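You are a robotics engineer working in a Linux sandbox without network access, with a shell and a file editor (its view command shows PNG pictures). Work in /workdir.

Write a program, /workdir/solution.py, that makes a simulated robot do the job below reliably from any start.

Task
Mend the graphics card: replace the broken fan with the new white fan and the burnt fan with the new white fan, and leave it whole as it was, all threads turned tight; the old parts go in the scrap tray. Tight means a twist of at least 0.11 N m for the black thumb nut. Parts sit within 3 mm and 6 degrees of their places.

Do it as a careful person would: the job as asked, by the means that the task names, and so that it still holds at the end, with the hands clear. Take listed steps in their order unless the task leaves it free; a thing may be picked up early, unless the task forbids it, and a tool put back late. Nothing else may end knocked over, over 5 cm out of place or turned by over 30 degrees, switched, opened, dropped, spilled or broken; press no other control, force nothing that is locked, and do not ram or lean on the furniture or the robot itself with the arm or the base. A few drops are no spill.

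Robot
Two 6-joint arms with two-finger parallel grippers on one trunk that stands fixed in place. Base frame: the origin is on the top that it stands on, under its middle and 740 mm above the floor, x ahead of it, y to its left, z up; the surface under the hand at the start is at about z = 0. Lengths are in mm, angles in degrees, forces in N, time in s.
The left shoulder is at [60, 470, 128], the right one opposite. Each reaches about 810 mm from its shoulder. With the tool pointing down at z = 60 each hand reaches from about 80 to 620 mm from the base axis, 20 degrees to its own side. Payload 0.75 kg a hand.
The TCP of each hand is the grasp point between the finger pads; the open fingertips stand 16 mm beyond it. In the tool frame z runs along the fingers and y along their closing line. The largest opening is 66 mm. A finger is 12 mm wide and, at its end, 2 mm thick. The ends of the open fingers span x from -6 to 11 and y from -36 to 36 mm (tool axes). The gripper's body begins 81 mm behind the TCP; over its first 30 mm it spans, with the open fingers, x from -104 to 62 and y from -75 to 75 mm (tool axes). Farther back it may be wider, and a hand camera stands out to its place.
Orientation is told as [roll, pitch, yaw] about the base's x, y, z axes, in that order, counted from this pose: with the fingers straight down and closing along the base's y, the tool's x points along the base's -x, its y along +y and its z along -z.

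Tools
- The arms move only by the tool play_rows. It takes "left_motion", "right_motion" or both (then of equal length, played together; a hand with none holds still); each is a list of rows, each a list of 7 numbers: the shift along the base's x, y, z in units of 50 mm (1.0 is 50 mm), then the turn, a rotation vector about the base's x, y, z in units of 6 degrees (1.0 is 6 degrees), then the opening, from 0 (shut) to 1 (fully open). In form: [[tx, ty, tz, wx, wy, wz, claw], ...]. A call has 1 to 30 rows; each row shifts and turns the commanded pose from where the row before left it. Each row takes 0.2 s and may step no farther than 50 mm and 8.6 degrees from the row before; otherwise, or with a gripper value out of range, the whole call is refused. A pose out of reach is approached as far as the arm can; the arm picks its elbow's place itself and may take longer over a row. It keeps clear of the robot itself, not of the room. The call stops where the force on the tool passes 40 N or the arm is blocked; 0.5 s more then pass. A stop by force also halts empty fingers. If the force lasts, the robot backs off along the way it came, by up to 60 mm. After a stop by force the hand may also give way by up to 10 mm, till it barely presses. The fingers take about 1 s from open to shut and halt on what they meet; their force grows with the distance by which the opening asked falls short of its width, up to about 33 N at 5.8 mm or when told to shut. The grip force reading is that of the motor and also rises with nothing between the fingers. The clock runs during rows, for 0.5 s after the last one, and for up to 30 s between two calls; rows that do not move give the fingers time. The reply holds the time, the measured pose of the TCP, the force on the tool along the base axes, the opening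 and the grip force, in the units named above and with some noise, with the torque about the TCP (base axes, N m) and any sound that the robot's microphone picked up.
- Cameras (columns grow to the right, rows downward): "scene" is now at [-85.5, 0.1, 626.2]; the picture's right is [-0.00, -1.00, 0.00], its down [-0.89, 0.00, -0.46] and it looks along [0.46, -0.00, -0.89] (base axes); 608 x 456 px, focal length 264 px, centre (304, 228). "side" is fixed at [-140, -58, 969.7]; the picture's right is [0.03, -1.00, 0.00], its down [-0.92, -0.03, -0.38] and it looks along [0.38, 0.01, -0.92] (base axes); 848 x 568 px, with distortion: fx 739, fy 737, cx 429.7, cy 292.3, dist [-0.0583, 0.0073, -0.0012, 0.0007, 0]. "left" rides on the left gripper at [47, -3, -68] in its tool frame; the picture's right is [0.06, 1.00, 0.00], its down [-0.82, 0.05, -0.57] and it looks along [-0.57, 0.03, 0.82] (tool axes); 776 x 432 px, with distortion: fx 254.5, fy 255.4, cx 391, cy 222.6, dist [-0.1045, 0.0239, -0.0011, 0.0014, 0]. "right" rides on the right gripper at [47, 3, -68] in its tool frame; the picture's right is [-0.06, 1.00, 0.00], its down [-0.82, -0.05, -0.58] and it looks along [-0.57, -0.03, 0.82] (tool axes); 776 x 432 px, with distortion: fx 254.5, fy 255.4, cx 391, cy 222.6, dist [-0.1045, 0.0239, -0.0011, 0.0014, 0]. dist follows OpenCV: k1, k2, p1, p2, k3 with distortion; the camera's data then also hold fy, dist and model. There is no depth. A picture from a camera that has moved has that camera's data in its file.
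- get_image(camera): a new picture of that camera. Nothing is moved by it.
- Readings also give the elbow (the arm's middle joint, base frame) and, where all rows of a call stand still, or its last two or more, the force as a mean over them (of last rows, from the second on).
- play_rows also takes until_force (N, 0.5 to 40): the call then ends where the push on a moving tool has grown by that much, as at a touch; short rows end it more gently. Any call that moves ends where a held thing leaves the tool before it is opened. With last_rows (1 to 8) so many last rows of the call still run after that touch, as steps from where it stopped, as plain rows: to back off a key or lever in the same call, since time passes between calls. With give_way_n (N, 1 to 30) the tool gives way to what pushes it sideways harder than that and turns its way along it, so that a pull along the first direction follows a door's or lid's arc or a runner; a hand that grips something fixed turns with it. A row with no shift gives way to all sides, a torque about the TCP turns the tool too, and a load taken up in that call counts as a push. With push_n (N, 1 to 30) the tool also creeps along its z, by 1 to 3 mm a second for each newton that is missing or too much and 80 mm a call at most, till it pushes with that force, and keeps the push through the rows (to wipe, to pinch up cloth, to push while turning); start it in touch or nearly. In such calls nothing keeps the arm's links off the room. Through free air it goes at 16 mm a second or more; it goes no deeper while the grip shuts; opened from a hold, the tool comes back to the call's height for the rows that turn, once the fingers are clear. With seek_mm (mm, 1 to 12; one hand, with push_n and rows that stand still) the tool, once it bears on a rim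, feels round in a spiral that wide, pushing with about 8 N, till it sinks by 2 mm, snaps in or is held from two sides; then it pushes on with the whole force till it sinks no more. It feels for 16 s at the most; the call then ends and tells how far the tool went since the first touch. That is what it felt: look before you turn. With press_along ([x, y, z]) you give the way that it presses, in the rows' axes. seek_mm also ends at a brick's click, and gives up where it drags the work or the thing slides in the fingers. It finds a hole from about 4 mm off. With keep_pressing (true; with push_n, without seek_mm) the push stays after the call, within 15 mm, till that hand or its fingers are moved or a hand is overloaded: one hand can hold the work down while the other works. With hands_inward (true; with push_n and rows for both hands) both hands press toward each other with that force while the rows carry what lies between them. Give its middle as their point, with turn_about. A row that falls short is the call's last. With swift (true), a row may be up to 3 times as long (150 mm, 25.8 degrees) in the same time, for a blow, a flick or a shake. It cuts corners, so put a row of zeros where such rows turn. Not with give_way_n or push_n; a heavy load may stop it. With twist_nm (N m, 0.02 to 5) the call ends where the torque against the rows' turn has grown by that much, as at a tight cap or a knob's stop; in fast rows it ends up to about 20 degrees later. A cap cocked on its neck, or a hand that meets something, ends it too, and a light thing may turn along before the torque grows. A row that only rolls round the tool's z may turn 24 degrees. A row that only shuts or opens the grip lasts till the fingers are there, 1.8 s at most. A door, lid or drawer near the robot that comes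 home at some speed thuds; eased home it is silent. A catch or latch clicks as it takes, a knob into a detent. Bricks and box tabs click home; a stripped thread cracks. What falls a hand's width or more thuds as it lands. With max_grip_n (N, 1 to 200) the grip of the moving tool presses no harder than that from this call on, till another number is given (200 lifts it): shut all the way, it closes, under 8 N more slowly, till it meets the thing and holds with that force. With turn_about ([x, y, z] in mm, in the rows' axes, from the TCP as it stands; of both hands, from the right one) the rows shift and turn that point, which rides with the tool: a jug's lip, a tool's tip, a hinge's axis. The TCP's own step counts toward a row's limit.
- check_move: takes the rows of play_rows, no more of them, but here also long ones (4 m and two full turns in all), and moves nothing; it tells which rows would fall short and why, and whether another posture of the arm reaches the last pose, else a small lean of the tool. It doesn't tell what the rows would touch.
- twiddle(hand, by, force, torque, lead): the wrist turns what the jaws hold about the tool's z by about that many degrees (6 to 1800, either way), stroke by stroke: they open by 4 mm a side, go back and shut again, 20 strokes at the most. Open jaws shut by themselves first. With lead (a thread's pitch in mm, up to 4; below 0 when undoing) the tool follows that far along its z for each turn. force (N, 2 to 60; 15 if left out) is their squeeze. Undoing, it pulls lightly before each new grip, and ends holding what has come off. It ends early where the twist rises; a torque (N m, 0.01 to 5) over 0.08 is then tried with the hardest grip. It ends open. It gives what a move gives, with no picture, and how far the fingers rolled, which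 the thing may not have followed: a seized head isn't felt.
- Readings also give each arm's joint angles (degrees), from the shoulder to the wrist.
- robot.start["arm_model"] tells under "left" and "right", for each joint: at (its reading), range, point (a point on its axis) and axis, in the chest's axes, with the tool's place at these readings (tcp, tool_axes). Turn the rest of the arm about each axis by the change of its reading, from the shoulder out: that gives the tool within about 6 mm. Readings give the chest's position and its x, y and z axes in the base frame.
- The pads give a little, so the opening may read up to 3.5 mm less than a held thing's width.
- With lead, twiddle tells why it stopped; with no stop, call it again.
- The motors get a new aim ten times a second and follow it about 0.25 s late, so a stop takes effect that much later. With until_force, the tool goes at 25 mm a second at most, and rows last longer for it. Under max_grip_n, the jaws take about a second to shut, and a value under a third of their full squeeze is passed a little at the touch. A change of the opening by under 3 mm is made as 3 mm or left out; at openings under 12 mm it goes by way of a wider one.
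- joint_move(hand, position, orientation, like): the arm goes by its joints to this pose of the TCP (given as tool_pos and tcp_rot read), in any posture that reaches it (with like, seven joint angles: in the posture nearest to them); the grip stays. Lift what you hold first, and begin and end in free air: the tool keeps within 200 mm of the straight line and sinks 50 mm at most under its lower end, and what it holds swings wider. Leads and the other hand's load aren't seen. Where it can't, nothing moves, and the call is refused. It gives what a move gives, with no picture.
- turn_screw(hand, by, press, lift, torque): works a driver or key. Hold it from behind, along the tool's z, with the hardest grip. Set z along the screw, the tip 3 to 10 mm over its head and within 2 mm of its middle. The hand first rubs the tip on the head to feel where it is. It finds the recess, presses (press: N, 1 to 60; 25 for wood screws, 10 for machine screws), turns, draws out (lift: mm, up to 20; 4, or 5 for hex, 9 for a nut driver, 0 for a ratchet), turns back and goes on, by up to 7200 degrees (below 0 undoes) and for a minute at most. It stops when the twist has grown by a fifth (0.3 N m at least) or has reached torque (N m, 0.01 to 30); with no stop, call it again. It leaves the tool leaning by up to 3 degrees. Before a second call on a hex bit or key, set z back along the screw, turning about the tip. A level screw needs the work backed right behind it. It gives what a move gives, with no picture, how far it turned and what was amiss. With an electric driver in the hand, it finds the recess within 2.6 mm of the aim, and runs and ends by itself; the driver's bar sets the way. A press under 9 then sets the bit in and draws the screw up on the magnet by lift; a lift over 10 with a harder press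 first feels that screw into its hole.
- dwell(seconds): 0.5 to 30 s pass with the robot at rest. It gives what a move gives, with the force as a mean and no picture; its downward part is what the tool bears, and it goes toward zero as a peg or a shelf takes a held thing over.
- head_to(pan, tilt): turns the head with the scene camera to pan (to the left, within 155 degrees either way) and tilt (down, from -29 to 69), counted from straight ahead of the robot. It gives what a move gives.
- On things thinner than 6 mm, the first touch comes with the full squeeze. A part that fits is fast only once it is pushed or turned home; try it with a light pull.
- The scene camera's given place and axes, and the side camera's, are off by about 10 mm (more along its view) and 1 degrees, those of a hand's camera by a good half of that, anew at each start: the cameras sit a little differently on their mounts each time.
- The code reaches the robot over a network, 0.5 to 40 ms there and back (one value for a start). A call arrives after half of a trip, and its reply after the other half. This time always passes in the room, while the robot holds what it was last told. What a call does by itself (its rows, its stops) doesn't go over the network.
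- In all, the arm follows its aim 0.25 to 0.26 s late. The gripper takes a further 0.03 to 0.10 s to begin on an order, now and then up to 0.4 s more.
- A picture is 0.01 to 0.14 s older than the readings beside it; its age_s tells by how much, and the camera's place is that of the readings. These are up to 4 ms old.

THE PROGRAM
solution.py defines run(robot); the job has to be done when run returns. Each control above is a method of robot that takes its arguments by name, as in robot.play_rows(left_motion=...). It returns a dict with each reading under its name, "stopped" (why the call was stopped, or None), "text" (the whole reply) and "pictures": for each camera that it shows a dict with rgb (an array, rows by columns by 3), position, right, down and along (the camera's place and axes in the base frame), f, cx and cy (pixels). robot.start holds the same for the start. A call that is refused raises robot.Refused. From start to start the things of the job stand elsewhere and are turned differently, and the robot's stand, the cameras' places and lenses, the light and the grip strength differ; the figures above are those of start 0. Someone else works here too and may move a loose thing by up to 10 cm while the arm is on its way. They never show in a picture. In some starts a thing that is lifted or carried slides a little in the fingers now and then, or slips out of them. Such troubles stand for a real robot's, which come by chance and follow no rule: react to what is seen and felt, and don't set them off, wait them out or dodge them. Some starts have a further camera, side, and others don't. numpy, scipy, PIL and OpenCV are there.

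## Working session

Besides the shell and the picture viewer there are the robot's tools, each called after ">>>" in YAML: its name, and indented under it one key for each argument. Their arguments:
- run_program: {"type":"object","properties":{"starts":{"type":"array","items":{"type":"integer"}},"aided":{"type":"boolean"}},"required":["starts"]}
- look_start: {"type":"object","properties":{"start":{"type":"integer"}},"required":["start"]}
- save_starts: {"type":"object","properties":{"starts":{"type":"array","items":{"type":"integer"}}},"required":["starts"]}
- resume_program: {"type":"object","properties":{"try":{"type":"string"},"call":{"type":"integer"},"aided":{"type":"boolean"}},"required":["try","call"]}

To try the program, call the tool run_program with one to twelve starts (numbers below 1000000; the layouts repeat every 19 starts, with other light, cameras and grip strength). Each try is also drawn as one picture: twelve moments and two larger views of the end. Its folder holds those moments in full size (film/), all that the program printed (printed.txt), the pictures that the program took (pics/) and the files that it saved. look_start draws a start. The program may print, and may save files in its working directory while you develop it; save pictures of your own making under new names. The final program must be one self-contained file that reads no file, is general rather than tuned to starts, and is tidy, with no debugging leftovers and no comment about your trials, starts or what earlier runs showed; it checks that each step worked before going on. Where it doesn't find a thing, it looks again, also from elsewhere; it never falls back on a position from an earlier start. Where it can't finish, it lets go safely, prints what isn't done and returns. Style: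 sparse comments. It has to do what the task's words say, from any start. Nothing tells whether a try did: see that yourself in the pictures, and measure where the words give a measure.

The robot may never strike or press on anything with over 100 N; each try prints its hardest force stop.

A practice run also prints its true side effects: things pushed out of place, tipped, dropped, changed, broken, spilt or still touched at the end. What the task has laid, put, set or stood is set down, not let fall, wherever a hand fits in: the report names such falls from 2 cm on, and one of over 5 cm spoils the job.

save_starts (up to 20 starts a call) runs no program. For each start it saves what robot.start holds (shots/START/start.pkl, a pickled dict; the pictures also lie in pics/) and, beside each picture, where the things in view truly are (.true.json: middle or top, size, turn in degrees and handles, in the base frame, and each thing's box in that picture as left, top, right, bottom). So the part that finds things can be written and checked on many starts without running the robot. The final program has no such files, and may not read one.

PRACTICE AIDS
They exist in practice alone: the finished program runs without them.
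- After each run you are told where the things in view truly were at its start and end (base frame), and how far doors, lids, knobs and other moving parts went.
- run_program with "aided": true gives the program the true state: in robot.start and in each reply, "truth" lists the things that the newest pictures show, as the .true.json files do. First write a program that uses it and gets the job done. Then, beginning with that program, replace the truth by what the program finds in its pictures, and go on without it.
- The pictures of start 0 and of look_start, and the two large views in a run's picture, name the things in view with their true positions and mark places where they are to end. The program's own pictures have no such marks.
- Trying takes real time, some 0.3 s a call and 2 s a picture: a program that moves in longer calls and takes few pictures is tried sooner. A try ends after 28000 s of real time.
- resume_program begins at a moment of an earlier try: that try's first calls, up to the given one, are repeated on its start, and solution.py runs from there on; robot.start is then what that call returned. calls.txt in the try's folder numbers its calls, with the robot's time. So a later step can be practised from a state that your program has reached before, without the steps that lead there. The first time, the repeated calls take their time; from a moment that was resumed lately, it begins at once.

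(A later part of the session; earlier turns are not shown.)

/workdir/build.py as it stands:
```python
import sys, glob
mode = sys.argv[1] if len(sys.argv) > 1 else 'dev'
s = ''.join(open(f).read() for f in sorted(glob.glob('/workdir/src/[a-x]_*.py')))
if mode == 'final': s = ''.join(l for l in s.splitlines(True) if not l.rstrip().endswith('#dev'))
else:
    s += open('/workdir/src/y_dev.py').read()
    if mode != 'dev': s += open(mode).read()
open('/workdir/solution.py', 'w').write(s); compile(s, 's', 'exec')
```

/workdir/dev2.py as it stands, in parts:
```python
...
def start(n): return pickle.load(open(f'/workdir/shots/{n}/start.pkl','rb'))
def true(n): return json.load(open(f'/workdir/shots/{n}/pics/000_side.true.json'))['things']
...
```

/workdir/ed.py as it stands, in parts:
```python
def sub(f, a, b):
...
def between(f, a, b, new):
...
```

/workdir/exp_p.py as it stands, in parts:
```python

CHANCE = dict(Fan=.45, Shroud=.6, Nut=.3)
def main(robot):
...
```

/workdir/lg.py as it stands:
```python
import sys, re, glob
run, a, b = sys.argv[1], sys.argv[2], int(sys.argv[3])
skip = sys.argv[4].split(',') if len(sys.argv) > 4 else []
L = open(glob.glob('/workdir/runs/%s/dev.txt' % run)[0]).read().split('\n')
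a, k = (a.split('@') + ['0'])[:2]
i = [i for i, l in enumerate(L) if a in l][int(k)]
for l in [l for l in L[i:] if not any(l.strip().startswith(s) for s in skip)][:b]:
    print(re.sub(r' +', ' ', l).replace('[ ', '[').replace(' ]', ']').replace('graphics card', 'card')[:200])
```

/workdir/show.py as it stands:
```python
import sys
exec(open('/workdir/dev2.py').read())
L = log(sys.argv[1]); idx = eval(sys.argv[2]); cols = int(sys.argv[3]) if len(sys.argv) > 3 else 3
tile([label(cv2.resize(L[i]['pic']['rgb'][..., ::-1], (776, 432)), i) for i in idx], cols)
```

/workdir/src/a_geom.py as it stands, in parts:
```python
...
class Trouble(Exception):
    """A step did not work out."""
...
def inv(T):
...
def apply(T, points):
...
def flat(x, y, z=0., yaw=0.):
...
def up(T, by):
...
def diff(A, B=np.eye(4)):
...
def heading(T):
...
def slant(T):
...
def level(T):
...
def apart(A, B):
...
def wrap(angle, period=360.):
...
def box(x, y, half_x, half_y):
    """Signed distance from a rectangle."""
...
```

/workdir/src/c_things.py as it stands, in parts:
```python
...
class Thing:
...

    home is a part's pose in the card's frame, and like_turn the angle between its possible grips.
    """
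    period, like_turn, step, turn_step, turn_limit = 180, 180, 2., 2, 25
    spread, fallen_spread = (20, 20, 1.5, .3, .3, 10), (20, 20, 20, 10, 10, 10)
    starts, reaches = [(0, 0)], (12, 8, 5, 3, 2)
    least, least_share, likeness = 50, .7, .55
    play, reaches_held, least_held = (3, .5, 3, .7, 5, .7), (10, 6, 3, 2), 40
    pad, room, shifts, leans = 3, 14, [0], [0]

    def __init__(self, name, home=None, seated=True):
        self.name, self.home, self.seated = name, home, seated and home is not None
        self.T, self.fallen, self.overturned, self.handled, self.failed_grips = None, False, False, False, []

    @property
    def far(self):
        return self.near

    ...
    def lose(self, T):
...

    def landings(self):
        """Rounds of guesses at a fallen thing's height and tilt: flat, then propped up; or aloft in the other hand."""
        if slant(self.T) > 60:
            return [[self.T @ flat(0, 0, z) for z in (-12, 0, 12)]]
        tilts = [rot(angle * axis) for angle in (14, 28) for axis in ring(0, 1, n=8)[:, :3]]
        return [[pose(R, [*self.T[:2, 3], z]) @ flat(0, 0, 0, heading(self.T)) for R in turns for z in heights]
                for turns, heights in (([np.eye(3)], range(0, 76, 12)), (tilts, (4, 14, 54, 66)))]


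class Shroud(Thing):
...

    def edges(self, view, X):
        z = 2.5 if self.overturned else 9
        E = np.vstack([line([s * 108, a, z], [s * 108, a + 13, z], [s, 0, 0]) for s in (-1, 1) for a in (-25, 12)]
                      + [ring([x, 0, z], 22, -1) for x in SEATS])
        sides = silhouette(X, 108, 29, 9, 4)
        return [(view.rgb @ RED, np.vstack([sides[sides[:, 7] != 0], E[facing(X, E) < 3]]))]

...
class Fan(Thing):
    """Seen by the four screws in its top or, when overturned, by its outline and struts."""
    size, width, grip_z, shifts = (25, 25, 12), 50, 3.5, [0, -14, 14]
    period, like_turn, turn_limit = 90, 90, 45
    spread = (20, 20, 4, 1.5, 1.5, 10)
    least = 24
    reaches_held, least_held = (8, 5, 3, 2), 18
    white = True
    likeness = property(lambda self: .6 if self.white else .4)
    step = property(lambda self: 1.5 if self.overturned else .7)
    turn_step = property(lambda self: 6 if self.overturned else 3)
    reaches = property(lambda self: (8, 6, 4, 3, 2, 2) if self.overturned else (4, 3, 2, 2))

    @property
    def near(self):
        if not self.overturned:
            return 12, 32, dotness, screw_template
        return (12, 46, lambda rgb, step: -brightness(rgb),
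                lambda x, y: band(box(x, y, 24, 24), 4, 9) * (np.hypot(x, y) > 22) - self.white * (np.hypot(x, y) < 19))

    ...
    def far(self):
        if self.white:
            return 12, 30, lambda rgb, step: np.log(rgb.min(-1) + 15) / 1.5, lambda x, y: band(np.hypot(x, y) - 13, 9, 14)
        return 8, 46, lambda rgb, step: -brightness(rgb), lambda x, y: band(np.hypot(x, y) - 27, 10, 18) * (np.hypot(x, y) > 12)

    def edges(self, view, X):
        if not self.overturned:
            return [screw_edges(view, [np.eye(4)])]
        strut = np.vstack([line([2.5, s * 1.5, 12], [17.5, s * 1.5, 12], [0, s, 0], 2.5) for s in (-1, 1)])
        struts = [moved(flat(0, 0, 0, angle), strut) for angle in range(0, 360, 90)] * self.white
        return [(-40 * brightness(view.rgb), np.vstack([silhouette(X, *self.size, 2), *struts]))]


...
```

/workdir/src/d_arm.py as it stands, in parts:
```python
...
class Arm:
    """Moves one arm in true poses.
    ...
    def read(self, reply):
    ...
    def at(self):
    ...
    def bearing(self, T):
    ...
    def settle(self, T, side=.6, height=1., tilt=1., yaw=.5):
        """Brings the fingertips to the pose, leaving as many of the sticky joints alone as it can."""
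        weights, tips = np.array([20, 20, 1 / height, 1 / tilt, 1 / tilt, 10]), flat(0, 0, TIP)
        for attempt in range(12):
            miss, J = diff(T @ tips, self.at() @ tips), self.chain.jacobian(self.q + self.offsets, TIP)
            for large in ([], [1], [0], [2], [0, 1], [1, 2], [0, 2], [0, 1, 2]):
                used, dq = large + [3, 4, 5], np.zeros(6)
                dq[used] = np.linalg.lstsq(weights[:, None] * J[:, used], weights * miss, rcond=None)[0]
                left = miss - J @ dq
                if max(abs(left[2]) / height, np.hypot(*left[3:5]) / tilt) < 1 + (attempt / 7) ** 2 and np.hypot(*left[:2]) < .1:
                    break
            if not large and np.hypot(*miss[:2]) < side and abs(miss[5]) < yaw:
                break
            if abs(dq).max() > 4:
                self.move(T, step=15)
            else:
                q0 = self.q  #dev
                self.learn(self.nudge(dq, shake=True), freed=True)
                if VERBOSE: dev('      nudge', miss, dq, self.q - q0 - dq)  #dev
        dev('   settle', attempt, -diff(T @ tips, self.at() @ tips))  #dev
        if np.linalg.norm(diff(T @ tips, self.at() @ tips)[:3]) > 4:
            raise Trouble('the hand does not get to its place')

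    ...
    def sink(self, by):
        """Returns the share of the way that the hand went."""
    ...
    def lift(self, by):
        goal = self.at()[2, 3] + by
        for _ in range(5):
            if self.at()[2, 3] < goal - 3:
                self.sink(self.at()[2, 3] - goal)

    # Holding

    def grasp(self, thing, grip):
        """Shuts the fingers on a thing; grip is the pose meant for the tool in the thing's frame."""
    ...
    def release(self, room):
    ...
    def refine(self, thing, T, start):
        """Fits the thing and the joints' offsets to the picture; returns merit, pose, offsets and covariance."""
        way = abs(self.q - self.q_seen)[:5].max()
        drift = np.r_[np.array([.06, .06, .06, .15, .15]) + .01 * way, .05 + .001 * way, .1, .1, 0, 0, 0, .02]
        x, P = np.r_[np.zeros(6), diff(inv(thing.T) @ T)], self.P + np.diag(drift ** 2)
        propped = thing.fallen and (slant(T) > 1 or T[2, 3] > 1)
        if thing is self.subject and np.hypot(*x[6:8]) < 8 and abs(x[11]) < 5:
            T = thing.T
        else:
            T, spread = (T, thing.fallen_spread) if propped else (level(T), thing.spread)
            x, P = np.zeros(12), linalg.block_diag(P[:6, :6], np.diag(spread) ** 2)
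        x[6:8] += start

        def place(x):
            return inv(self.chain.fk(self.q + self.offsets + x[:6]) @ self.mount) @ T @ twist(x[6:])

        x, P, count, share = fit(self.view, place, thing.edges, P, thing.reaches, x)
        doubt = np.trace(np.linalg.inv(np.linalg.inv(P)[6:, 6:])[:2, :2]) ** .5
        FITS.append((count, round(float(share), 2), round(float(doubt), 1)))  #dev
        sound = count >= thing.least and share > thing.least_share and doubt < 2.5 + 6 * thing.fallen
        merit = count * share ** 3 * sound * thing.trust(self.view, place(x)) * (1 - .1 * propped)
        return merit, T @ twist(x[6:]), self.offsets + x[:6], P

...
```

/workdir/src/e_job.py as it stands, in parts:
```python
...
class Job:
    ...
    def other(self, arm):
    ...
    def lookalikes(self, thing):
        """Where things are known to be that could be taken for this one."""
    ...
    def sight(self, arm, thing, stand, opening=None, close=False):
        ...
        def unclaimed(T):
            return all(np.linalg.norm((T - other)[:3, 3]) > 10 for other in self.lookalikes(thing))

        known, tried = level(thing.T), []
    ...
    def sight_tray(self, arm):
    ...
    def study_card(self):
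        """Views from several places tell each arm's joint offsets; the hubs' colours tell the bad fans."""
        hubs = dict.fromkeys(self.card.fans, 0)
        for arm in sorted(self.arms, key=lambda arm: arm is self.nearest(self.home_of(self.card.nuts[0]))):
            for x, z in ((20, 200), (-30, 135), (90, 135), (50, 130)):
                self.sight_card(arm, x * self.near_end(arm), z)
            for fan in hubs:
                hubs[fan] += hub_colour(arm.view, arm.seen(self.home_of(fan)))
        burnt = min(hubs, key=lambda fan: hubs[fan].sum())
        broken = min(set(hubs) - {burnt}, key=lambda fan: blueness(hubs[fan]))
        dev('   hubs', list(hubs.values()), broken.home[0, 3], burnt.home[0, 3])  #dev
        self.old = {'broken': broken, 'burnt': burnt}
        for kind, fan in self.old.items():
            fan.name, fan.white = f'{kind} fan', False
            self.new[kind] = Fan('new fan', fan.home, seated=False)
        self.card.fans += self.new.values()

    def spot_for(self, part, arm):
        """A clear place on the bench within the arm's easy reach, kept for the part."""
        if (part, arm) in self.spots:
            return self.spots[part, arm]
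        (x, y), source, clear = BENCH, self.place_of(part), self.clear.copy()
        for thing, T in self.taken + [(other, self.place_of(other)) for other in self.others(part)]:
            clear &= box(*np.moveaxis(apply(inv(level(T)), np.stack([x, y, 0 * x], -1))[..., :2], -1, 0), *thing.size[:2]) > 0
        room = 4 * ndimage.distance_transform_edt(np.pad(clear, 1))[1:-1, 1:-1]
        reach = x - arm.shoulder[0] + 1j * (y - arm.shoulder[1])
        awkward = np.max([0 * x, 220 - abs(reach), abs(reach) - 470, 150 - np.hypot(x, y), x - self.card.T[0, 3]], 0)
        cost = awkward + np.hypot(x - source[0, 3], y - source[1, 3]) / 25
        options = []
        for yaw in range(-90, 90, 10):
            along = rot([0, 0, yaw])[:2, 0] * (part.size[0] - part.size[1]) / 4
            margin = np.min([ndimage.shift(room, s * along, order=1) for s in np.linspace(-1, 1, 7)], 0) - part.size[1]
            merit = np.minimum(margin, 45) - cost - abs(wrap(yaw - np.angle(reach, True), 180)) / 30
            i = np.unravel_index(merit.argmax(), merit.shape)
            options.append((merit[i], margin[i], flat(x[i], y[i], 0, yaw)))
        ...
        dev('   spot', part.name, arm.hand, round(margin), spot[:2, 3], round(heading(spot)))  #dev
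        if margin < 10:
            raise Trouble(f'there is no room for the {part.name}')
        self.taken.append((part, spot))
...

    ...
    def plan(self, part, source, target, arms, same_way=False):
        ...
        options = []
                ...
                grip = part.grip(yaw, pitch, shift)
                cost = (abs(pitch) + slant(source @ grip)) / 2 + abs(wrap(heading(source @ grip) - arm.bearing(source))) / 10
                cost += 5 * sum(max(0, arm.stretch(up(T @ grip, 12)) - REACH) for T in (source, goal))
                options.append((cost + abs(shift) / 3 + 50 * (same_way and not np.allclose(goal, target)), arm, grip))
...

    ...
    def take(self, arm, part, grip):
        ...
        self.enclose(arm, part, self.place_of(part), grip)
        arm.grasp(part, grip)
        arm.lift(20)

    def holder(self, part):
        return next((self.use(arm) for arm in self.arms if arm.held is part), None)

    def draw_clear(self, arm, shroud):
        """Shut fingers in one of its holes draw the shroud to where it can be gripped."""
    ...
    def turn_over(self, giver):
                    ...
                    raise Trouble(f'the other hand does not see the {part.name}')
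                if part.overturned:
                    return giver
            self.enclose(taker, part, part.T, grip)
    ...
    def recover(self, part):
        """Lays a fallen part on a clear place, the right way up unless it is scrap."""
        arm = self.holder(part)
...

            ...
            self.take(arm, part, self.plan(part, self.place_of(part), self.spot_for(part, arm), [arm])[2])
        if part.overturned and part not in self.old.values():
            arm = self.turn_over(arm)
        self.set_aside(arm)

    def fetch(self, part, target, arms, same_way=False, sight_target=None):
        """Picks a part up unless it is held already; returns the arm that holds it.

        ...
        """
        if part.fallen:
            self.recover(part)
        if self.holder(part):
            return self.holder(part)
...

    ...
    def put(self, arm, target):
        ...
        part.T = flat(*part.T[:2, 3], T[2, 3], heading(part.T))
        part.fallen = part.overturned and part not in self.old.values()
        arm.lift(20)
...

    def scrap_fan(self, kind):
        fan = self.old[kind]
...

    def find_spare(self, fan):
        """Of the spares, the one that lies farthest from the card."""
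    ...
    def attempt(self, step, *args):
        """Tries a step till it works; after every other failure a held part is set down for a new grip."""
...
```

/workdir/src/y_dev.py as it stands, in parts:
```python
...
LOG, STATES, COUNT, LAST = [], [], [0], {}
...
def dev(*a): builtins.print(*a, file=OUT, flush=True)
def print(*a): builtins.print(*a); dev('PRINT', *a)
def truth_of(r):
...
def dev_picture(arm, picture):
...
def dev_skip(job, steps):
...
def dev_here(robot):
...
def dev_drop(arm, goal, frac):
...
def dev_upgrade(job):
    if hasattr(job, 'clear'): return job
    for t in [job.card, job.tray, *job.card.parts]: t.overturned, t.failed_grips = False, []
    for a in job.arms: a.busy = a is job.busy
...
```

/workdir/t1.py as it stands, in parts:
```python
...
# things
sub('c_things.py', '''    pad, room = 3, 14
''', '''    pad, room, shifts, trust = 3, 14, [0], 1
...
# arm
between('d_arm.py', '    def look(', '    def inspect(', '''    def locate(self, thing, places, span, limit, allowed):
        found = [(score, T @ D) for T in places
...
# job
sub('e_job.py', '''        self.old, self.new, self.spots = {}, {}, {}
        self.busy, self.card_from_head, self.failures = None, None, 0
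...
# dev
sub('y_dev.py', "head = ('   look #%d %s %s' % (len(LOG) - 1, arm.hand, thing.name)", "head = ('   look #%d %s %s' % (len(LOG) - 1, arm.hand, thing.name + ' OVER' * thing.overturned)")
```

```bash
cd /workdir && python3 lg.py 048_start5 'DROP' 75 follow,held,FORCE,TEXT,call,over,plan,NOT | cut -c1-200
```

```text
DROP #33 new fan 0.03 [183. 232.] [('white fan', [200.0, 303.0, 10.0], 0), ('white fan', [203.0, 227.0, 10.0], 0)]
PRINT fit_fan: test drop of the new fan
STEP fit_fan broken t 361.2
 candidates new fan [(0.86, [199.0, 217.0]), (0.85, [196.0, 295.0]), (0.23, [166.0, 256.0]), (0.22, [155.0, 207.0]), (0.19, [222.0, 257.0])]
 look #36 left new fan [(0.89, [-69.0, -64.0, 48.0, 30.0]), (0.89, [-60.0, 1.0, 60.0, -45.0])] [(40, 1.0, 0.5), (30, 1.0, 0.7)] off [-1.1 -0.4 0.5 8. -1.5 1.6] T [197.9 218.9 2.2 -105.5 0.1]
 spot new fan left 47 [56. 228.] -90
 look #37 left new fan [(0.88, [0.0, 0.0, 0.0, 0.0])] [(34, 0.85, 0.3)] off [-1. -0.4 0.5 7.9 -1.4 1.6] T [198. 218.9 2.2 -105.5 0.1]
 settle 2 [-0.25 -0.76 -1.39 -0.15 0.23 -0.43]
 settle 11 [5.21 -5.4 5.13 0.23 1.24 0.32]
PRINT fit_fan: the hand does not get to its place
STEP fit_fan broken t 400.0
 look #38 left new fan [(0.92, [1.0, 3.0, 0.0, 0.0]), (0.49, [1.0, -38.0, 0.0, 0.0])] [(38, 0.95, 0.4), (27, 0.68, 1.0)] off [-0.9 -0.3 0.5 8.2 -1. 1.6] T [196.8 219.2 2.4 -105.4 0.3]
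 look #39 left new fan [(1.0, [-0.0, 1.0, 0.0, 0.0])] [(34, 0.85, 0.3)] off [-0.8 -0.4 0.7 8.1 -1. 1.6] T [197.4 219.2 2.3 -105.5 0.2]
 settle 2 [-0.24 0.92 -0.87 -0.02 0.02 0.23]
 settle 4 [-0.3 0.33 -0.45 -0.29 0.01 -0.15]
 inspect new fan [0] 32 0.8 [-0.17 0.05 -0.17 -0.16 0.48 -0.14]
 put new fan [0.71 3.54 -1.74 1.27 -0.17 -0.57]
 look #41 left card [(0.62, [-6.0, -5.0, -0.0, 0.0])] [(102, 1.0, 0.2)] off [-0.8 -0.8 0.5 7.9 -1. 1.6] T [143.8 -30.7 0. -96.9 0.]
 look #42 left card [(1.0, [-1.0, 0.0, 0.0, 0.0])] [(89, 0.97, 0.2)] off [-0.8 -0.8 0.5 7.9 -0.9 1.5] T [143.8 -30.3 0. -97. 0.]
 look #43 left new fan [(0.98, [0.0, 1.0, 0.0, 0.0]), (0.92, [0.0, -40.0, 0.0, 0.0])] [(40, 1.0, 0.4), (20, 0.95, 0.5)] off [-0.8 -0.8 0.5 7.9 -0.9 1.5] T [56.7 230.5 0.1 179.5 0.]
 look #44 left new fan [(1.0, [0.0, 0.0, 0.0, 0.0])] [(35, 0.88, 0.4)] off [-0.8 -0.8 0.5 7.9 -0.9 1.5] T [56.8 230.6 0.4 89.5 0.2]
 settle 11 [0.15 -0.24 0.51 -0.14 0.2 7.81]
 settle 11 [-0.62 0.62 0.22 0.11 0.13 7.78]
 inspect new fan [0] 7 0.18 [-1.9 0.14 -2.34 0.04 0.52 -0.02]
 inspect new fan [-12, 12, -24, 24, -36, 36] 15 0.38 [1.91 0.7 -1.05 0. 0.39 0.11]
 settle 6 [0.17 0.17 -0.77 0.42 -0.46 -0.01]
 inspect new fan [0] 9 0.22 [-1.02 0.2 -2.15 0.03 2.61 0.04]
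 inspect new fan [-12, 12, -24, 24, -36, 36] 16 0.4 [2.14 -0.06 0.91 -0.06 -2.81 0.05]
PRINT fit_fan: the new fan does not go into its place
STEP fit_fan broken t 505.5
 inspect new fan [0] 9 0.22 [-1.6 -0.07 -2.49 0.18 -0.57 -0.19]
 inspect new fan [-12, 12, -24, 24, -36, 36] 12 0.3 [1.72 -0.06 0.73 -0.15 -0.7 0.22]
 settle 3 [-0.16 -0.18 -0.56 -0.13 0.1 0.1]
 inspect new fan [0] 4 0.1 [2.59 -0.17 -0.35 -0.01 -1.59 0.14]
 inspect new fan [-12, 12, -24, 24, -36, 36] 16 0.4 [0.84 0.34 -0.69 -0.24 -2.38 0.31]
PRINT fit_fan: the new fan does not go into its place
 inspect new fan [0] 6 0.15 [-2.58 -0.05 -0.61 0.02 0.85 0.04]
 inspect new fan [-12, 12, -24, 24, -36, 36] 12 0.3 [0.34 0.05 1.39 -0.13 -1.48 0.25]
 put new fan [1.48 -1.3 0.51 -0.22 -0.08 0.03]
STEP fit_fan broken t 544.8
 look #50 left card [(1.0, [0.0, 0.0, 0.0, 0.0])] [(96, 1.0, 0.2)] off [-0.7 -0.8 0.5 7.8 -0.9 1.5] T [144.2 -30.4 0. -97. 0.]
 look #51 left card [(0.95, [-1.0, 0.0, 0.0, 0.0])] [(94, 0.98, 0.2)] off [-0.7 -0.9 0.5 7.7 -0.9 1.5] T [144.3 -30.2 0. -97. 0.]
 look #52 left new fan [(0.95, [-1.0, 1.0, 0.0, -6.0]), (0.5, [-5.0, -40.0, 0.0, -6.0])] [(40, 1.0, 0.4), (22, 0.55, 0.8)] off [-0.7 -0.9 0.5 7.7 -0.9 1.5] T [58.2 227.3 0.2 -95.4 0.1]
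 look #53 left new fan [(0.95, [1.0, -0.0, 0.0, 0.0])] [(37, 0.93, 0.3)] off [-0.7 -0.9 0.5 7.7 -0.9 1.5] T [57.8 226.4 0.3 -95.4 0.1]
 settle 1 [0.07 -0.47 -0.29 0.3 -0.07 -0.21]
 settle 0 [0.06 -0.32 -0.73 0.4 -0.07 -0.23]
 inspect new fan [0] 31 0.78 [-0.4 0.08 -0.31 -0. 0.2 -0.09]
 settle 6 [0.55 -0.08 -0.83 -0.31 -0.67 -0.2]
 inspect new fan [0] 32 0.8 [-0.02 -0. -0.05 0. -0.19 -0.06]
 look #56 left card [(0.97, [0.0, 0.0, 0.0, 0.0])] [(104, 0.96, 0.1)] off [-0.7 -0.8 0.5 7.8 -1.1 1.5] T [144.4 -30.9 0. -97. 0.]
 look #57 left new fan [(0.98, [-0.0, 1.0, -0.0, 0.0]), (0.92, [-41.0, 1.0, -0.0, 0.0])] [(38, 0.95, 0.5), (28, 0.7, 0.7)] off [-0.8 -0.8 0.5 7.8 -1.1 1.5] T [151.9 26.2 47.7 -97.1 0.1]
 fan miss True [0.45 0.5 -0.27 -0. 0.08 -0.08]
STEP scrap_fan burnt t 580.7
 look #58 right scrap tray [(0.88, [-14.0, 2.0, 0.0, 0.0])] [(130, 1.0, 0.3)] off [0.3 -0. 0.3 -0.6 -0.9 2.8] T [192.2 -299. -0.3 -113.9 0.]
 look #59 right card [(0.89, [-6.0, 14.0, 0.0, 1.0])] [(108, 0.96, 0.1)] off [0.3 -0.2 0.3 -0.6 -0.8 2.8] T [158.6 -26.6 0. -96.1 0.]
 look #60 right card [(0.94, [-0.0, 1.0, 0.0, 0.0])] [(113, 0.97, 0.1)] off [0.3 -0.2 0.3 -0.6 -0.8 2.8] T [158.6 -26.6 0. -96.1 0.]
 look #61 right card [(0.93, [-0.0, 1.0, 0.0, 0.0])] [(150, 0.99, 0.1)] off [0.4 -0.3 0.4 -0.6 -0.8 2.9] T [158.4 -26.5 0. -96.1 0.]
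 settle 1 [0.7 -0.04 -0.35 -0.52 0.12 -0.16]
 settle 0 [0.38 -0.33 -0.26 -0.62 0.18 -0.16]
 dropped: the burnt fan slipped out of the fingers
DROP #62 burnt fan 0.14 [162. -179.] [('broken fan', [207.0, -260.0, 10.0], 0), ('burnt fan', [142.0, -84.0, 57.0], 7)]
PRINT scrap_fan: test drop of the burnt fan
STEP scrap_fan burnt t 607.2
 look #63 right burnt fan OVER [(1.05, [66.0, 48.0, 35.0, -12.0]), (1.04, [64.0, 69.0, -5.0, -6.0])] [(28, 1.0, 6.8), (28, 0.97, 3.7)] off [0.4 -0. 0.2 -0.6 -0.9 2.9] T [203.4 -256.5 15.9 -113.2 16.6]
 candidates burnt fan [(0.61, [142.0, -108.0]), (0.55, [207.0, -261.0]), (0.18, [183.0, -164.0]), (0.18, [223.0, -230.0]), (0.17, [140.0, -183.0])]
 look #66 right burnt fan [(0.79, [-11.0, -20.0, 32.0, 3.0]), (0.54, [-46.0, -43.0, -4.0, -39.0])] [(40, 1.0, 0.5), (28, 0.7, 1.0)] off [0.4 -0. 0.2 -0.6 -0.9 2.9] T [142. -85.9 50.2 -151.8 6.7]
 look #66 right burnt fan OVER [(0.66, [-9.0, -20.0, 32.0, 6.0]), (0.65, [-6.0, -18.0, 44.0, 0.0])] [(32, 0.8, 0.6), (32, 0.8, 0.6)] off [0.4 -0. 0.2 -0.6 -0.9 2.9] T [147. -37.9 73.7 173.6 2.7]
 look #67 right burnt fan [(0.99, [0.0, 0.0, 0.0, 0.0]), (0.46, [29.0, -8.0, -0.0, -30.0])] [(40, 1.0, 0.5), (20, 0.5, 1.1)] off [0.4 -0. 0.2 -0.6 -0.9 2.9] T [142.1 -86. 50.2 -151.8 6.7]
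 spot burnt fan right 5 [60. -196.] -90
PRINT scrap_fan: there is no room for the burnt fan
STEP scrap_fan burnt t 627.5
 look #68 right burnt fan [(0.99, [0.0, 0.0, 0.0, 0.0])] [(40, 1.0, 0.4)] off [0.4 -0. 0.2 -0.6 -0.9 2.9] T [142.2 -86. 50.1 -151.8 6.7]
 spot burnt fan right 5 [60. -196.] -90
PRINT scrap_fan: there is no room for the burnt fan
STEP scrap_fan burnt t 632.0
```

```bash
cd /workdir && cat slides.py; python3 slides.py 037 | head -30; grep -l "slipped" runs/0[0-3]*/printed.txt | while read f; do echo $f $(grep -o "the [a-z ]* slipped" $f | tr '\n' ';'); done; grep -h "look.*left" runs/0[23]*_start5/dev.txt | sed -n '1,40p' | grep -o "off.*" | sed -n '1~4p'; python3 - <<'EOF'
import json
for n in range(19):
    t={x['name']:x for x in json.load(open(f'/workdir/shots/{n}/pics/000_side.true.json'))['things']}
    print(n, [round(t[k]['centre'][1]) if k in t else None for k in ('scrap tray','clamped graphics card','spares tray')], end='; ')
EOF
```

```text
import sys, re, glob, os
for d in sorted(glob.glob('/workdir/runs/%s_start*' % sys.argv[1])):
    o = []
    for l in open(d + '/dev.txt'):
        if 'slipped' in l: o.append('DROP')
        if l.startswith('   inspect'):
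            v = [float(x) for x in re.findall(r'-?\d+\.\d*', [m for m in re.findall(r'\[[^\]]*\]', l) if m.count('.') >= 5][0])]
            o.append(l.split()[1][:3] + ('*' if '-12' in l else '') + ('(%.1f,%.1f,%.1f)' % (v[0], v[2], v[4]) if abs(v[2]) > 2 or abs(v[0]) > 2 or abs(v[4]) > 2.5 else ''))
    print(os.path.basename(d), ' '.join(o))
037_start11 thu thu shr bro new bur new shr shr shr shr shr shr(-0.1,0.1,4.0) shr shr shr shr(-0.0,0.1,3.9) shr shr thu thu
037_start13 thu(1.1,-2.8,0.1) thu shr bro(0.3,3.8,-0.8) new bur new(0.2,6.4,1.2) DROP DROP shr shr shr shr shr shr(-0.1,0.1,2.8) shr shr shr shr(0.7,4.8,1.5) shr shr thu thu
037_start14 thu thu*(-2.0,-1.4,-0.0) thu shr bro new bur new shr shr shr shr shr shr shr shr thu thu
037_start15 thu thu shr bro new bur bur new new shr shr thu thu
037_start17 thu thu shr(0.1,3.8,-0.0) bro new(0.1,3.9,-0.3) DROP bur new DROP
037_start9 thu thu shr bro new(0.6,4.9,0.4) bur new new shr shr thu thu
runs/019_start0/printed.txt the thumb nut slipped;the thumb nut slipped;
runs/030_start10/printed.txt the broken fan slipped;
runs/036_start12/printed.txt the shroud slipped;
runs/037_start13/printed.txt the shroud slipped;the shroud slipped;
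runs/037_start17/printed.txt the burnt fan slipped;the shroud slipped;
off [-0.89 -0.2  -0.18  5.17 -1.83  0.22] T [162.64 -33.8    0.   -97.88   0.  ]
off [-1.16 -0.74  0.62  7.87 -1.56  1.64] T [148.56 -31.16   0.   -96.53   0.  ]
off [-1.22 -0.67  0.48  7.9  -1.44  1.65] T [192.83 302.82   3.97 -96.31   0.09]
off [-1.23 -0.66  0.3   7.93 -1.08  1.51] T [147.42 -31.76   0.01 -96.55   0.  ]
off [-1.21 -0.66  0.28  7.85 -1.11  1.51] T [ 199.29  219.61    3.78 -105.49    0.06]
off [-1.21 -0.8   0.39  7.64 -1.17  1.32] T [148.46 -31.11   0.01 -96.81   0.  ]
off [-1.2  -0.72  0.42  7.67 -0.98  1.3 ] T [148.56 -29.71   0.01 -96.93   0.  ]
off [-1.3  -0.85  0.87  7.97 -1.63  1.31] T [148.85 -30.04   0.01 -96.3    0.  ]
0 [-337, -37, 268]; 1 [-255, 57, 365]; 2 [-243, 34, 365]; 3 [-284, 21, 285]; 4 [-299, -31, 319]; 5 [-297, -24, 269]; 6 [-354, -61, 221]; 7 [-180, 147, 424]; 8 [-144, 162, 446]; 9 [-376, -56, 252]; 10 [-152, 123, 401]; 11 [-249, 30, 347]; 12 [-259, 28, 301]; 13 [-289, 23, 328]; 14 [-303, -12, 259]; 15 [-262, 25, 295]; 16 [-379, -88, 199]; 17 [-251, 50, 327]; 18 [-373, -95, 237]; 
```

```bash
cd /workdir && python3 show.py 048_start5 '[36,37,44,45,46,53]' 3
```

```text
(no output)
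```

View /workdir/v/a.png

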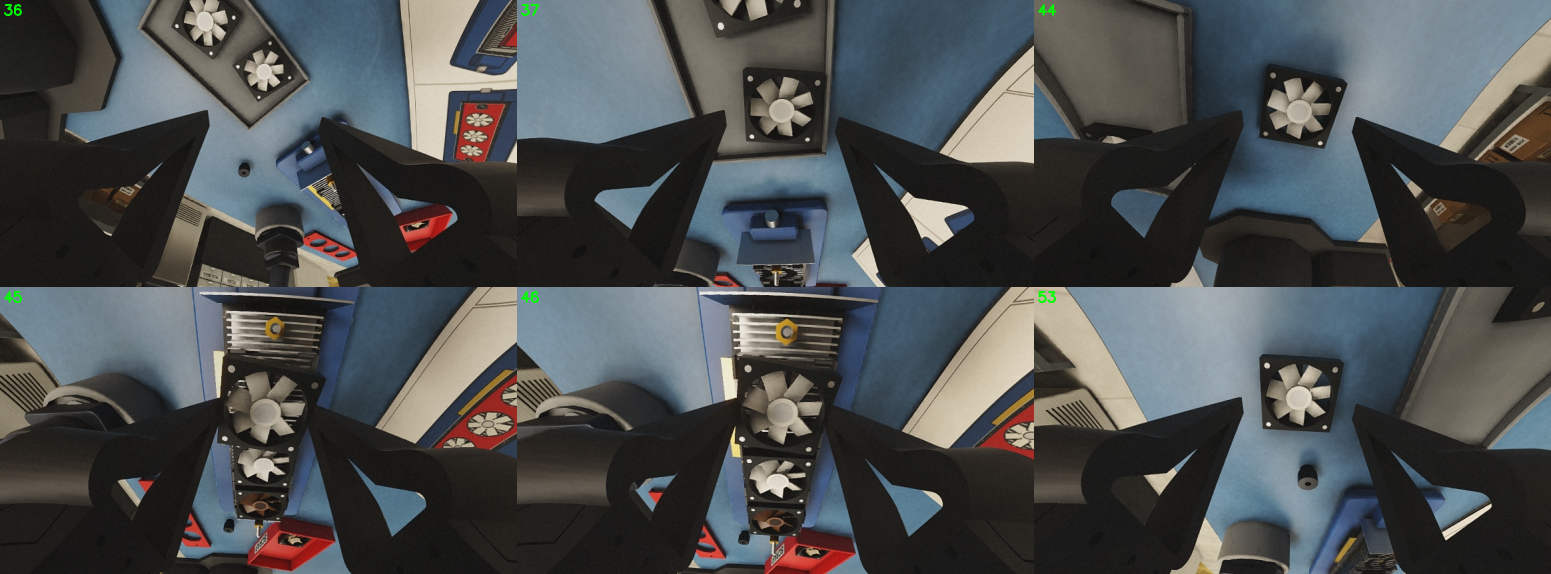

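```bash
cd /workdir && python3 lg.py 048_start2 'DROP #30' 26 follow,held,FORCE,TEXT,call,over,settle | cut -c1-200; python3 lg.py 048_start2 'DROP #70' 16 follow,held,FORCE,TEXT,call,over,settle | cut -c1-200
```

```text
DROP #30 broken fan 0.7 [234. -179.] [('broken fan', [362.0, -117.0, 6.0], 180)]
PRINT scrap_fan: test drop of the broken fan
STEP scrap_fan broken t 386.5
 NOT SEEN look #31 right broken fan OVER [(0.49, [-50.0, -4.0, 60.0, -30.0]), (0.48, [-56.0, -4.0, 48.0, -30.0])] [(35, 0.58, 0.6), (32, 0.53, 0.8)]
 NOT SEEN look #31 right broken fan [] []
 NOT SEEN look #31 right broken fan OVER [(0.48, [-68.0, -16.0, 82.0, -29.0]), (0.47, [-48.0, -1.0, 63.0, -36.0])] [(32, 0.53, 1.4), (25, 0.42, 2.0)]
 NOT SEEN look #31 right broken fan [] []
 candidates broken fan [(0.83, [356.0, -127.0]), (0.48, [207.0, -51.0]), (0.15, [333.0, -272.0]), (0.14, [174.0, -243.0]), (0.14, [237.0, -145.0])]
 look #33 right broken fan OVER [(1.03, [-2.0, 3.0, 0.0, 36.0]), (0.93, [0.0, 1.0, 12.0, 36.0])] [(60, 1.0, 0.2), (60, 1.0, 0.2)] off [0.9 0.4 0.1 -4.5 1.7 -2.2] T [358.6 -123. -1.3 -57.7 0.3]
 NOT SEEN look #33 right broken fan [] []
 plan 2 right yaw 90 pitch 0 [0. 3.]
 plan 2 right yaw 90 pitch 0 [0. 3.]
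 plan 2 right yaw 90 pitch 0 [0. 3.]
 spot broken fan right 46 [104. -224.] 80
 plan 2 right yaw 90 pitch 0 [0. 3.]
 look #34 right broken fan OVER [(1.06, [2.0, -2.0, 0.0, 0.0])] [(59, 0.98, 0.1)] off [0.9 0.6 -0.1 -4.5 1.8 -2.2] T [358.1 -122.6 -1.1 -57.7 0.3]
 inspect broken fan [0] 43 0.93 [-0.78 -0.06 -0.74 -0.26 -0.35 0.11]
 put broken fan [1.71 0.27 0.86 0.45 0.01 0.3]
 plan 0 right yaw 90 pitch 0 [0. 3.]
 look #36 right scrap tray [(0.97, [-14.0, 2.0, 0.0, 0.0])] [(129, 1.0, 0.3)] off [1.1 0.7 -0. -4.4 1.7 -2.2] T [243.3 -247.8 -0.4 -74.3 0.]
 look #37 right broken fan OVER [(1.02, [0.0, -2.0, 0.0, 0.0])] [(55, 0.92, 0.3)] off [1.1 0.6 -0. -4.4 1.7 -2.2] T [105.7 -221.9 -0.4 -9.7 0.1]
 plan 0 right yaw 90 pitch 0 [0. 3.]
 look #38 right broken fan OVER [(1.09, [2.0, -2.0, 0.0, 0.0])] [(58, 0.97, 0.1)] off [1. 0.8 -0.2 -4.4 1.8 -2.2] T [105.6 -221.8 -0.1 -9.7 0.]
 inspect broken fan [0] 38 0.86 [-0.29 0.02 -0.25 0.21 0.36 -0.26]
 put broken fan [0.56 2.26 0.54 0.7 -0.32 0.5]
 look #40 right scrap tray [(0.86, [-14.0, 2.0, -0.0, 0.0])] [(128, 1.0, 0.3)] off [1.2 0.8 -0. -4.5 1.7 -2.2] T [243.1 -247.4 -0.3 -74.2 0.]
DROP #70 shroud 0.22 [155. 104.] [('red shroud', [113.0, 161.0, 5.0], 0)]
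PRINT put_on_shroud: test drop of the shroud
STEP put_on_shroud t 620.6
 look #71 left shroud OVER [(0.84, [-48.0, -54.0, 0.0, 4.0]), (0.77, [-50.0, -52.0, 12.0, 6.0])] [(112, 0.97, 0.6), (112, 0.97, 0.3)] off [0.3 0.5 -0.5 -1.1 2.3 -0.4] T [109.2 159.2 4.9 -94.5 8.9]
 look #71 left shroud [(0.84, [-48.0, -54.0, 0.0, 4.0]), (0.77, [-50.0, -52.0, 12.0, 6.0])] [(114, 0.97, 0.2), (112, 0.97, 0.4)] off [0.3 0.4 -0.6 -1.3 2.4 -0.4] T [109.1 159.5 -0.2 -94.4 0.1]
 look #72 left shroud [(0.93, [0.0, 2.0, -0.0, 0.0])] [(150, 1.0, 0.2)] off [0.3 0.2 0.2 -1. 1.8 -0.7] T [107.8 161.5 0.3 -94.5 0.1]
 plan 1 left yaw 0 pitch 0 [3. 0.]
 plan 1 left yaw 0 pitch 0 [3. 0.]
 plan 1 left yaw 0 pitch 0 [3. 0.]
 plan 1 left yaw 0 pitch 0 [3. 0.]
 look #73 left shroud [(0.92, [-2.0, 0.0, 0.0, 0.0])] [(149, 1.0, 0.1)] off [0.3 0.3 0. -0.9 1.9 -0.7] T [107.4 161.7 0.4 -94.5 0.1]
 inspect shroud [0] 131 1.0 [0.17 -0.01 0.24 -0.25 -0.25 0.13]
 put shroud [-1.16 -0.05 0.12 0.03 -0.16 -0.41]
 plan 1 left yaw 0 pitch 0 [3. 0.]
 look #75 left card [(0.84, [-2.0, -1.0, 0.0, 0.0])] [(114, 0.98, 0.1)] off [0.2 0.1 0. -0.9 2. -0.7] T [213.7 34. -0. -107.8 0.]
 look #76 left card [(0.94, [0.0, 0.0, 0.0, 0.0])] [(116, 1.0, 0.1)] off [0.2 0.1 0. -1. 2.1 -0.7] T [213.6 34.3 -0. -107.8 0.]
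```

```bash
cd /workdir && cat > /tmp/e.py <<'EOF'
exec(open('/workdir/ed.py').read())
# scrap flag
sub('c_things.py', "    pad, room, shifts, leans = 3, 14, [0], [0]\n", "    pad, room, shifts, leans, scrap = 3, 14, [0], [0], False\n")
sub('c_things.py', "    least = 24\n    reaches_held, least_held = (8, 5, 3, 2), 18\n    white = True\n    likeness = property(lambda self: .6 if self.white else .4)\n",
 "    reaches_held, least_held = (8, 5, 3, 2), 18\n    least = property(lambda self: 40 if self.overturned else 24)\n    least_share = property(lambda self: .8 if self.overturned else .7)\n    likeness = property(lambda self: .4 if self.scrap else .6)\n")
sub('c_things.py', "- self.white * (np.hypot(x, y) < 19))", "- (not self.scrap) * (np.hypot(x, y) < 19))")
sub('c_things.py', "        if self.white:\n", "        if not self.scrap:\n")
sub('c_things.py', "for angle in range(0, 360, 90)] * self.white", "for angle in range(0, 360, 90) if not self.scrap]")
sub('e_job.py', "fan.name, fan.white = f'{kind} fan', False", "fan.name, fan.scrap = f'{kind} fan', True")
sub('e_job.py', "part.fallen = part.overturned and part not in self.old.values()", "part.fallen = part.overturned and not part.scrap")
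sub('e_job.py', "        if part.overturned and part not in self.old.values():\n", "        if part.overturned:\n")
sub('e_job.py', "\"\"\"Lays a fallen part on a clear place, the right way up unless it is scrap.\"\"\"", "\"\"\"Lays a fallen part on a clear place, the right way up.\"\"\"")
sub('e_job.py', "        if part.fallen:\n            self.recover(part)\n        if self.holder", "        if part.fallen and not part.scrap:\n            self.recover(part)\n        if self.holder")
sub('y_dev.py', "    if hasattr(job, 'clear'): return job\n", "    for f in job.old.values(): f.scrap = True\n    if hasattr(job, 'clear'): return job\n")
# nut landings
sub('c_things.py', """    def edges(self, view, X):
        rings = np.array(""", """    def landings(self):
        return [[flat(*self.T[:2, 3], z) for z in (0, 66)]]

    def edges(self, view, X):
        rings = np.array(""")
sub('d_arm.py', "doubt < 2.5 + 6 * thing.fallen", "doubt < 2.5")
sub('e_job.py', "            return all(np.linalg.norm((T - other)[:3, 3]) > 10 for other in self.lookalikes(thing))\n",
 "            return all(apart(T, other) > 25 or T[2, 3] > other[2, 3] + 9 and not isinstance(thing, Nut)\n                       for other in self.lookalikes(thing))\n")
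# roll limit
sub('e_job.py', """                cost = (abs(pitch) + slant(source @ grip)) / 2 + abs(wrap(heading(source @ grip) - arm.bearing(source))) / 10
""", """                twisted = abs(wrap(heading(source @ grip) - arm.bearing(source)))
                cost = (abs(pitch) + slant(source @ grip)) / 2 + twisted / 10 + 5 * max(0, twisted - 150)
""")
sub('d_arm.py', """        if np.linalg.norm(diff(T @ tips, self.at() @ tips)[:3]) > 4:
""", """        miss = diff(T @ tips, self.at() @ tips)
        if np.linalg.norm(miss[:3]) > 4 or abs(miss[5]) > yaw + 3:
""")
# stuck
sub('d_arm.py', """                self.sink(self.at()[2, 3] - goal)
""", """                self.sink(self.at()[2, 3] - goal)
        return self.at()[2, 3] > goal - by / 2
""")
sub('e_job.py', """        arm.grasp(part, grip)
        arm.lift(20)

    def holder""", """        arm.grasp(part, grip)
        if not arm.lift(20):
            arm.release(part.room)
            part.lose(part.T)
            raise Trouble(f'the {part.name} is stuck')

    def holder""")
# spots
sub('e_job.py', "merit = np.minimum(margin, 45) - cost - abs(wrap(yaw - np.angle(reach, True), 180)) / 30", "merit = np.minimum(margin, 45) - 200 * (margin < 14) - cost - abs(wrap(yaw - np.angle(reach, True), 180)) / 30")
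sub('e_job.py', "if margin < 10:", "if margin < 14:")
between('e_job.py', "    def scrap_fan(self, kind):", "    def find_spare", '''    def in_tray(self, fan):
        x, y, z = apply(inv(self.tray.T), fan.T[:3, 3])
        dev('   in tray', round(x, 1), round(y, 1))  #dev
        return box(x, y, 60, 30) < 0 and z < 20

    def scrap_fan(self, kind):
        fan = self.old[kind]
        if self.failures > 4 and fan.failed_grips and self.in_tray(fan):
            return
        slot = flat(38 * np.sign(sum(fan.home[0, 3] - other.home[0, 3] for other in self.old.values())), 0, 4)
        arm = self.fetch(fan, level(self.tray.T) @ slot, self.arms, sight_target=self.sight_tray)
        self.put(arm, level(self.tray.T) @ slot)
        self.sight_tray(arm)
        if not self.in_tray(fan):
            fan.lose(fan.T)
            raise Trouble(f'the {fan.name} is not in the scrap tray')

''')
EOF
python3 /tmp/e.py && sed -i 's/CHANCE = dict(Fan=.45, Shroud=.6, Nut=.3)/CHANCE = dict(Fan=.55, Shroud=.7, Nut=0)/' exp_p.py && grep -n "white" src/*.py; for n in 0 1 2 3 4 5; do grep -A1 "STEP take_off_shroud" runs/048_start$n/dev.txt | head -2 | tr '\n' ' '; echo; done; for d in runs/03[67]_start*; do echo $d $(grep -A1 "STEP take_off_shroud" $d/dev.txt | head -2 | tr '\n' ' '); done
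```

```text
src/c_things.py:125:    """Whether the place lies on white paper, such as the leaflet with its pictures of parts."""
src/y_dev.py:105:    if name == 'white fan': c = [t for t in c if not (t['tilt'] < 2 and abs(t['centre'][2] - 54) < 1.5)]


STEP take_off_shroud t 324.3    call 219 
STEP take_off_shroud t 287.9    call 201 
STEP take_off_shroud t 272.4    call 187 
STEP take_off_shroud t 271.5    call 188 
runs/036_start10 STEP take_off_shroud t 295.1 call 220
runs/036_start12 STEP take_off_shroud t 273.3 call 190
runs/036_start2 STEP take_off_shroud t 262.6 call 186
runs/037_start11 STEP take_off_shroud t 284.4 call 203
runs/037_start13 STEP take_off_shroud t 277.8 call 194
runs/037_start14 STEP take_off_shroud t 281.6 call 202
runs/037_start15 STEP take_off_shroud t 293.1 call 210
runs/037_start17 STEP take_off_shroud t 290.6 call 207
runs/037_start9 STEP take_off_shroud t 283.7 call 200
```

```bash
cd /workdir && cat > exp_p.py <<'EOF'

CHANCE = dict(Fan=.7, Shroud=.7, Nut=0)
CYCLES, SEED = 2, 0
def main(robot):
    rng = np.random.default_rng(int(abs(robot.start['left_tool_pos'][0]) * 10) + SEED); real = Arm.travel; state = dict(last=None, n=0)
    def travel(arm, T, opening=None):
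        part = arm.held
        if part and not state.get('in') and not part.fallen and apart(arm.at(), T) > 40 and slant(arm.at()) < 50 and rng.random() < CHANCE[type(part).__name__] * (.2 if state['last'] is part else 1):
            state['in'] = True; state['last'] = part; f = rng.uniform(0, 1)
            try: dev_drop(arm, T, f)
            finally: state['in'] = False
            r = robot.get_image(camera='scene'); dev_picture(None, r['pictures']['scene'])
            dev('DROP #%d' % (len(LOG) - 1), part.name, round(f, 2), part.T[:2, 3].round(), [(t['name'], np.round(t['centre']).tolist(), round(t['tilt'])) for t in truth_of(r) if 'centre' in t and 'tilt' in t and np.hypot(*(np.array(t['centre'][:2]) - part.T[:2, 3])) < 200 and t['name'].split()[-1] == part.name.split()[-1] and not (t['tilt'] < 1 and abs(t['centre'][2] - 54) < 1)])
            raise Trouble('test drop')
        return real(arm, T, opening)
    Arm.travel = travel
    job = dev_here(robot) if robot.start['time_s'] > 1 else Job(robot)
    steps = [s[1:] for s in dev_skip(job, list(job.steps())) if s[1].__name__ != 'put_on_nut']
    def fan_out(kind):
        fan = job.new[kind]; state['in'] = True
        try:
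            T = job.spot_for(fan, job.arms[0]); job.put(job.fetch(fan, T, job.arms[:1]), T)
        finally: state['in'] = False; state['last'] = None
    def forget(): state['last'] = None
    for k in range(CYCLES):
        kind = ('broken', 'burnt')[k % 2]
        steps += [(forget,), (job.take_off_shroud,), (fan_out, kind), (job.fit_fan, kind), (forget,), (job.put_on_shroud,)]
    for s in steps:
        if not job.attempt(*s): builtins.print('GAVE UP', s[0].__name__); break
    job.attempt(job.leave)
def print(*a): dev('PRINT', *a)
EOF
cat > dr.py <<'EOF'
import sys, glob, re
for d in sorted(glob.glob('/workdir/runs/%s' % sys.argv[1])):
    print(d.split('/')[-1]); last = None; n = 0
    for l in open(d + '/dev.txt'):
        l = l.strip()
        if l.startswith('DROP') or l.startswith('PRINT') and 'test drop' not in l or l.startswith('draw') or 'FORCE' in l or 'Traceback' in l or 'Error' in l:
            l = re.sub(r'\.0\b', '', re.sub(r' +', ' ', l))[:170]
            if l == last: n += 1; continue
            print('  ', '(x%d) ' % (n + 1) if n else '', l); last, n = l, 0
    if n: print('   (x%d)' % (n + 1))
EOF
python3 build.py exp_p.py
```

```text
(no output)
```

>>> resume_program:
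  try: "048_start3"
  call: 201
  aided: true

```text
start 3: the program ran to its end; ended at 1280 s after 430 calls; force stops 0; side effects: vga burnt was dropped, not set down; picture: runs/049_start3/film.png
truly, at the start (base frame, mm): clamped graphics card middle [221.0, 21.0, 36.0], turned -110.0 degrees; white fan middle [224.0, 326.0, 10.0], turned -98.0 degrees; white fan middle [221.0, 21.0, 54.0], turned -110.0 degrees; white fan middle [211.0, 243.0, 10.0], turned -98.0 degrees; red shroud middle [221.0, 21.0, 59.0], turned -110.0 degrees; black thumb nut middle [255.0, 115.0, 72.0], turned -110.0 degrees; black thumb nut middle [188.0, -72.0, 72.0], turned -110.0 degrees; broken fan middle [241.0, 76.0, 54.0], turned -110.0 degrees; burnt fan middle [202.0, -33.0, 54.0], turned -110.0 degrees; vga scrap top [251.0, -284.0, 4.0], turned -80.0 degrees; graphics card leaflet middle [461.0, 130.0, 133.0], turned -86.0 degrees; spares tray middle [218.0, 285.0, 6.0], turned -98.0 degrees; scrap tray middle [251.0, -284.0, 14.0], turned -80.0 degrees
truly, at the end (base frame, mm): clamped graphics card middle [221.0, 21.0, 36.0], turned -110.0 degrees; white fan middle [218.0, 337.0, 10.0], turned -95.0 degrees; white fan middle [222.0, 21.0, 54.0], turned -110.0 degrees; white fan middle [241.0, 76.0, 54.0], turned -110.0 degrees; red shroud middle [88.0, 163.0, 5.0], turned -81.0 degrees; black thumb nut middle [5.0, 153.0, 9.0], turned -73.0 degrees; black thumb nut middle [141.0, -157.0, 9.0], turned -14.0 degrees; broken fan middle [249.0, -246.0, 10.0], turned -169.0 degrees; burnt fan middle [232.0, -259.0, 22.0], turned -162.0 degrees; vga scrap top [252.0, -288.0, 4.0], turned -80.0 degrees; yellow cloth middle [293.0, -587.0,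 18.0], its own corners [[178.0, -602.0, 2.0], [280.0, -582.0, 1.0], [345.0, -509.0, 6.0], [255.0, -639.0, 2.0]], 22% lying open; scrap tray middle [252.0, -288.0, 14.0], turned -80.0 degrees; spares tray middle [218.0, 285.0, 6.0], turned -98.0 degrees; orange staff t-shirt middle [327.0, 697.0, 48.0], its own corners (two of the hem, then the upper outer ends) [[336.0, 603.0, 8.0], [308.0, 707.0, 6.0], [457.0, 617.0, 16.0], [268.0, 628.0, 5.0]], the middle of its top edge [360.0, 808.0, 8.0], 12% lying open; wash basket middle [350.0, 705.0, 35.0], turned -90.0 degrees; graphics card leaflet middle [461.0, 130.0, 133.0], turned -86.0 degrees
GAVE UP scrap_fan
```

>>> resume_program:
  try: "048_start4"
  call: 187
  aided: true

```text
start 4: the program ran to its end; ended at 1187 s after 656 calls; force stops 0; side effects: none; picture: runs/050_start4/film.png
truly, at the start (base frame, mm): clamped graphics card middle [138.0, -31.0, 36.0], turned -90.0 degrees; white fan middle [212.0, 361.0, 10.0], turned -95.0 degrees; white fan middle [138.0, -31.0, 54.0], turned -90.0 degrees; white fan middle [205.0, 277.0, 10.0], turned -95.0 degrees; red shroud middle [138.0, -31.0, 59.0], turned -90.0 degrees; black thumb nut middle [137.0, 68.0, 72.0], turned -90.0 degrees; black thumb nut middle [138.0, -130.0, 72.0], turned -90.0 degrees; broken fan middle [137.0, 27.0, 54.0], turned -90.0 degrees; burnt fan middle [138.0, -89.0, 54.0], turned -90.0 degrees; vga scrap top [207.0, -299.0, 4.0], turned -108.0 degrees; graphics card leaflet middle [400.0, 112.0, 133.0], turned -85.0 degrees; scrap tray middle [207.0, -299.0, 14.0], turned -108.0 degrees; yellow cloth middle [293.0, -637.0, 18.0], its own corners [[178.0, -652.0, 2.0], [280.0, -632.0, 1.0],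 [345.0, -559.0, 6.0], [255.0, -689.0, 2.0]], 22% lying open; spares tray middle [209.0, 319.0, 6.0], turned -95.0 degrees
truly, at the end (base frame, mm): clamped graphics card middle [138.0, -31.0, 36.0], turned -90.0 degrees; white fan middle [61.0, 190.0, 6.0], turned 106.0 degrees; white fan middle [138.0, -31.0, 54.0], turned -90.0 degrees; white fan middle [138.0, -89.0, 54.0], turned -90.0 degrees; red shroud middle [243.0, 118.0, 5.0], turned 110.0 degrees; black thumb nut middle [115.0, 168.0, 9.0], turned -16.0 degrees; black thumb nut middle [107.0, -228.0, 9.0], turned -5.0 degrees; broken fan middle [221.0, -262.0, 10.0], turned -108.0 degrees; burnt fan middle [195.0, -335.0, 10.0], turned -108.0 degrees; vga scrap top [206.0, -298.0, 4.0], turned -108.0 degrees; orange staff t-shirt middle [327.0, 647.0, 48.0], its own corners (two of the hem, then the upper outer ends) [[336.0, 553.0, 8.0], [308.0, 657.0, 6.0], [457.0, 567.0, 16.0], [268.0, 578.0, 5.0]], the middle of its top edge [360.0, 758.0, 8.0], 12% lying open; scrap tray middle [206.0, -298.0, 14.0], turned -108.0 degrees; spares tray middle [209.0, 319.0, 6.0], turned -95.0 degrees; yellow cloth middle [293.0, -637.0, 18.0], its own corners [[178.0, -652.0, 2.0], [280.0, -632.0, 1.0], [345.0, -559.0, 6.0], [255.0, -689.0, 2.0]], 22% lying open; wash basket middle [350.0, 655.0, 35.0], turned -90.0 degrees; graphics card leaflet middle [400.0, 112.0, 133.0], turned -85.0 degrees
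GAVE UP fit_fan
```

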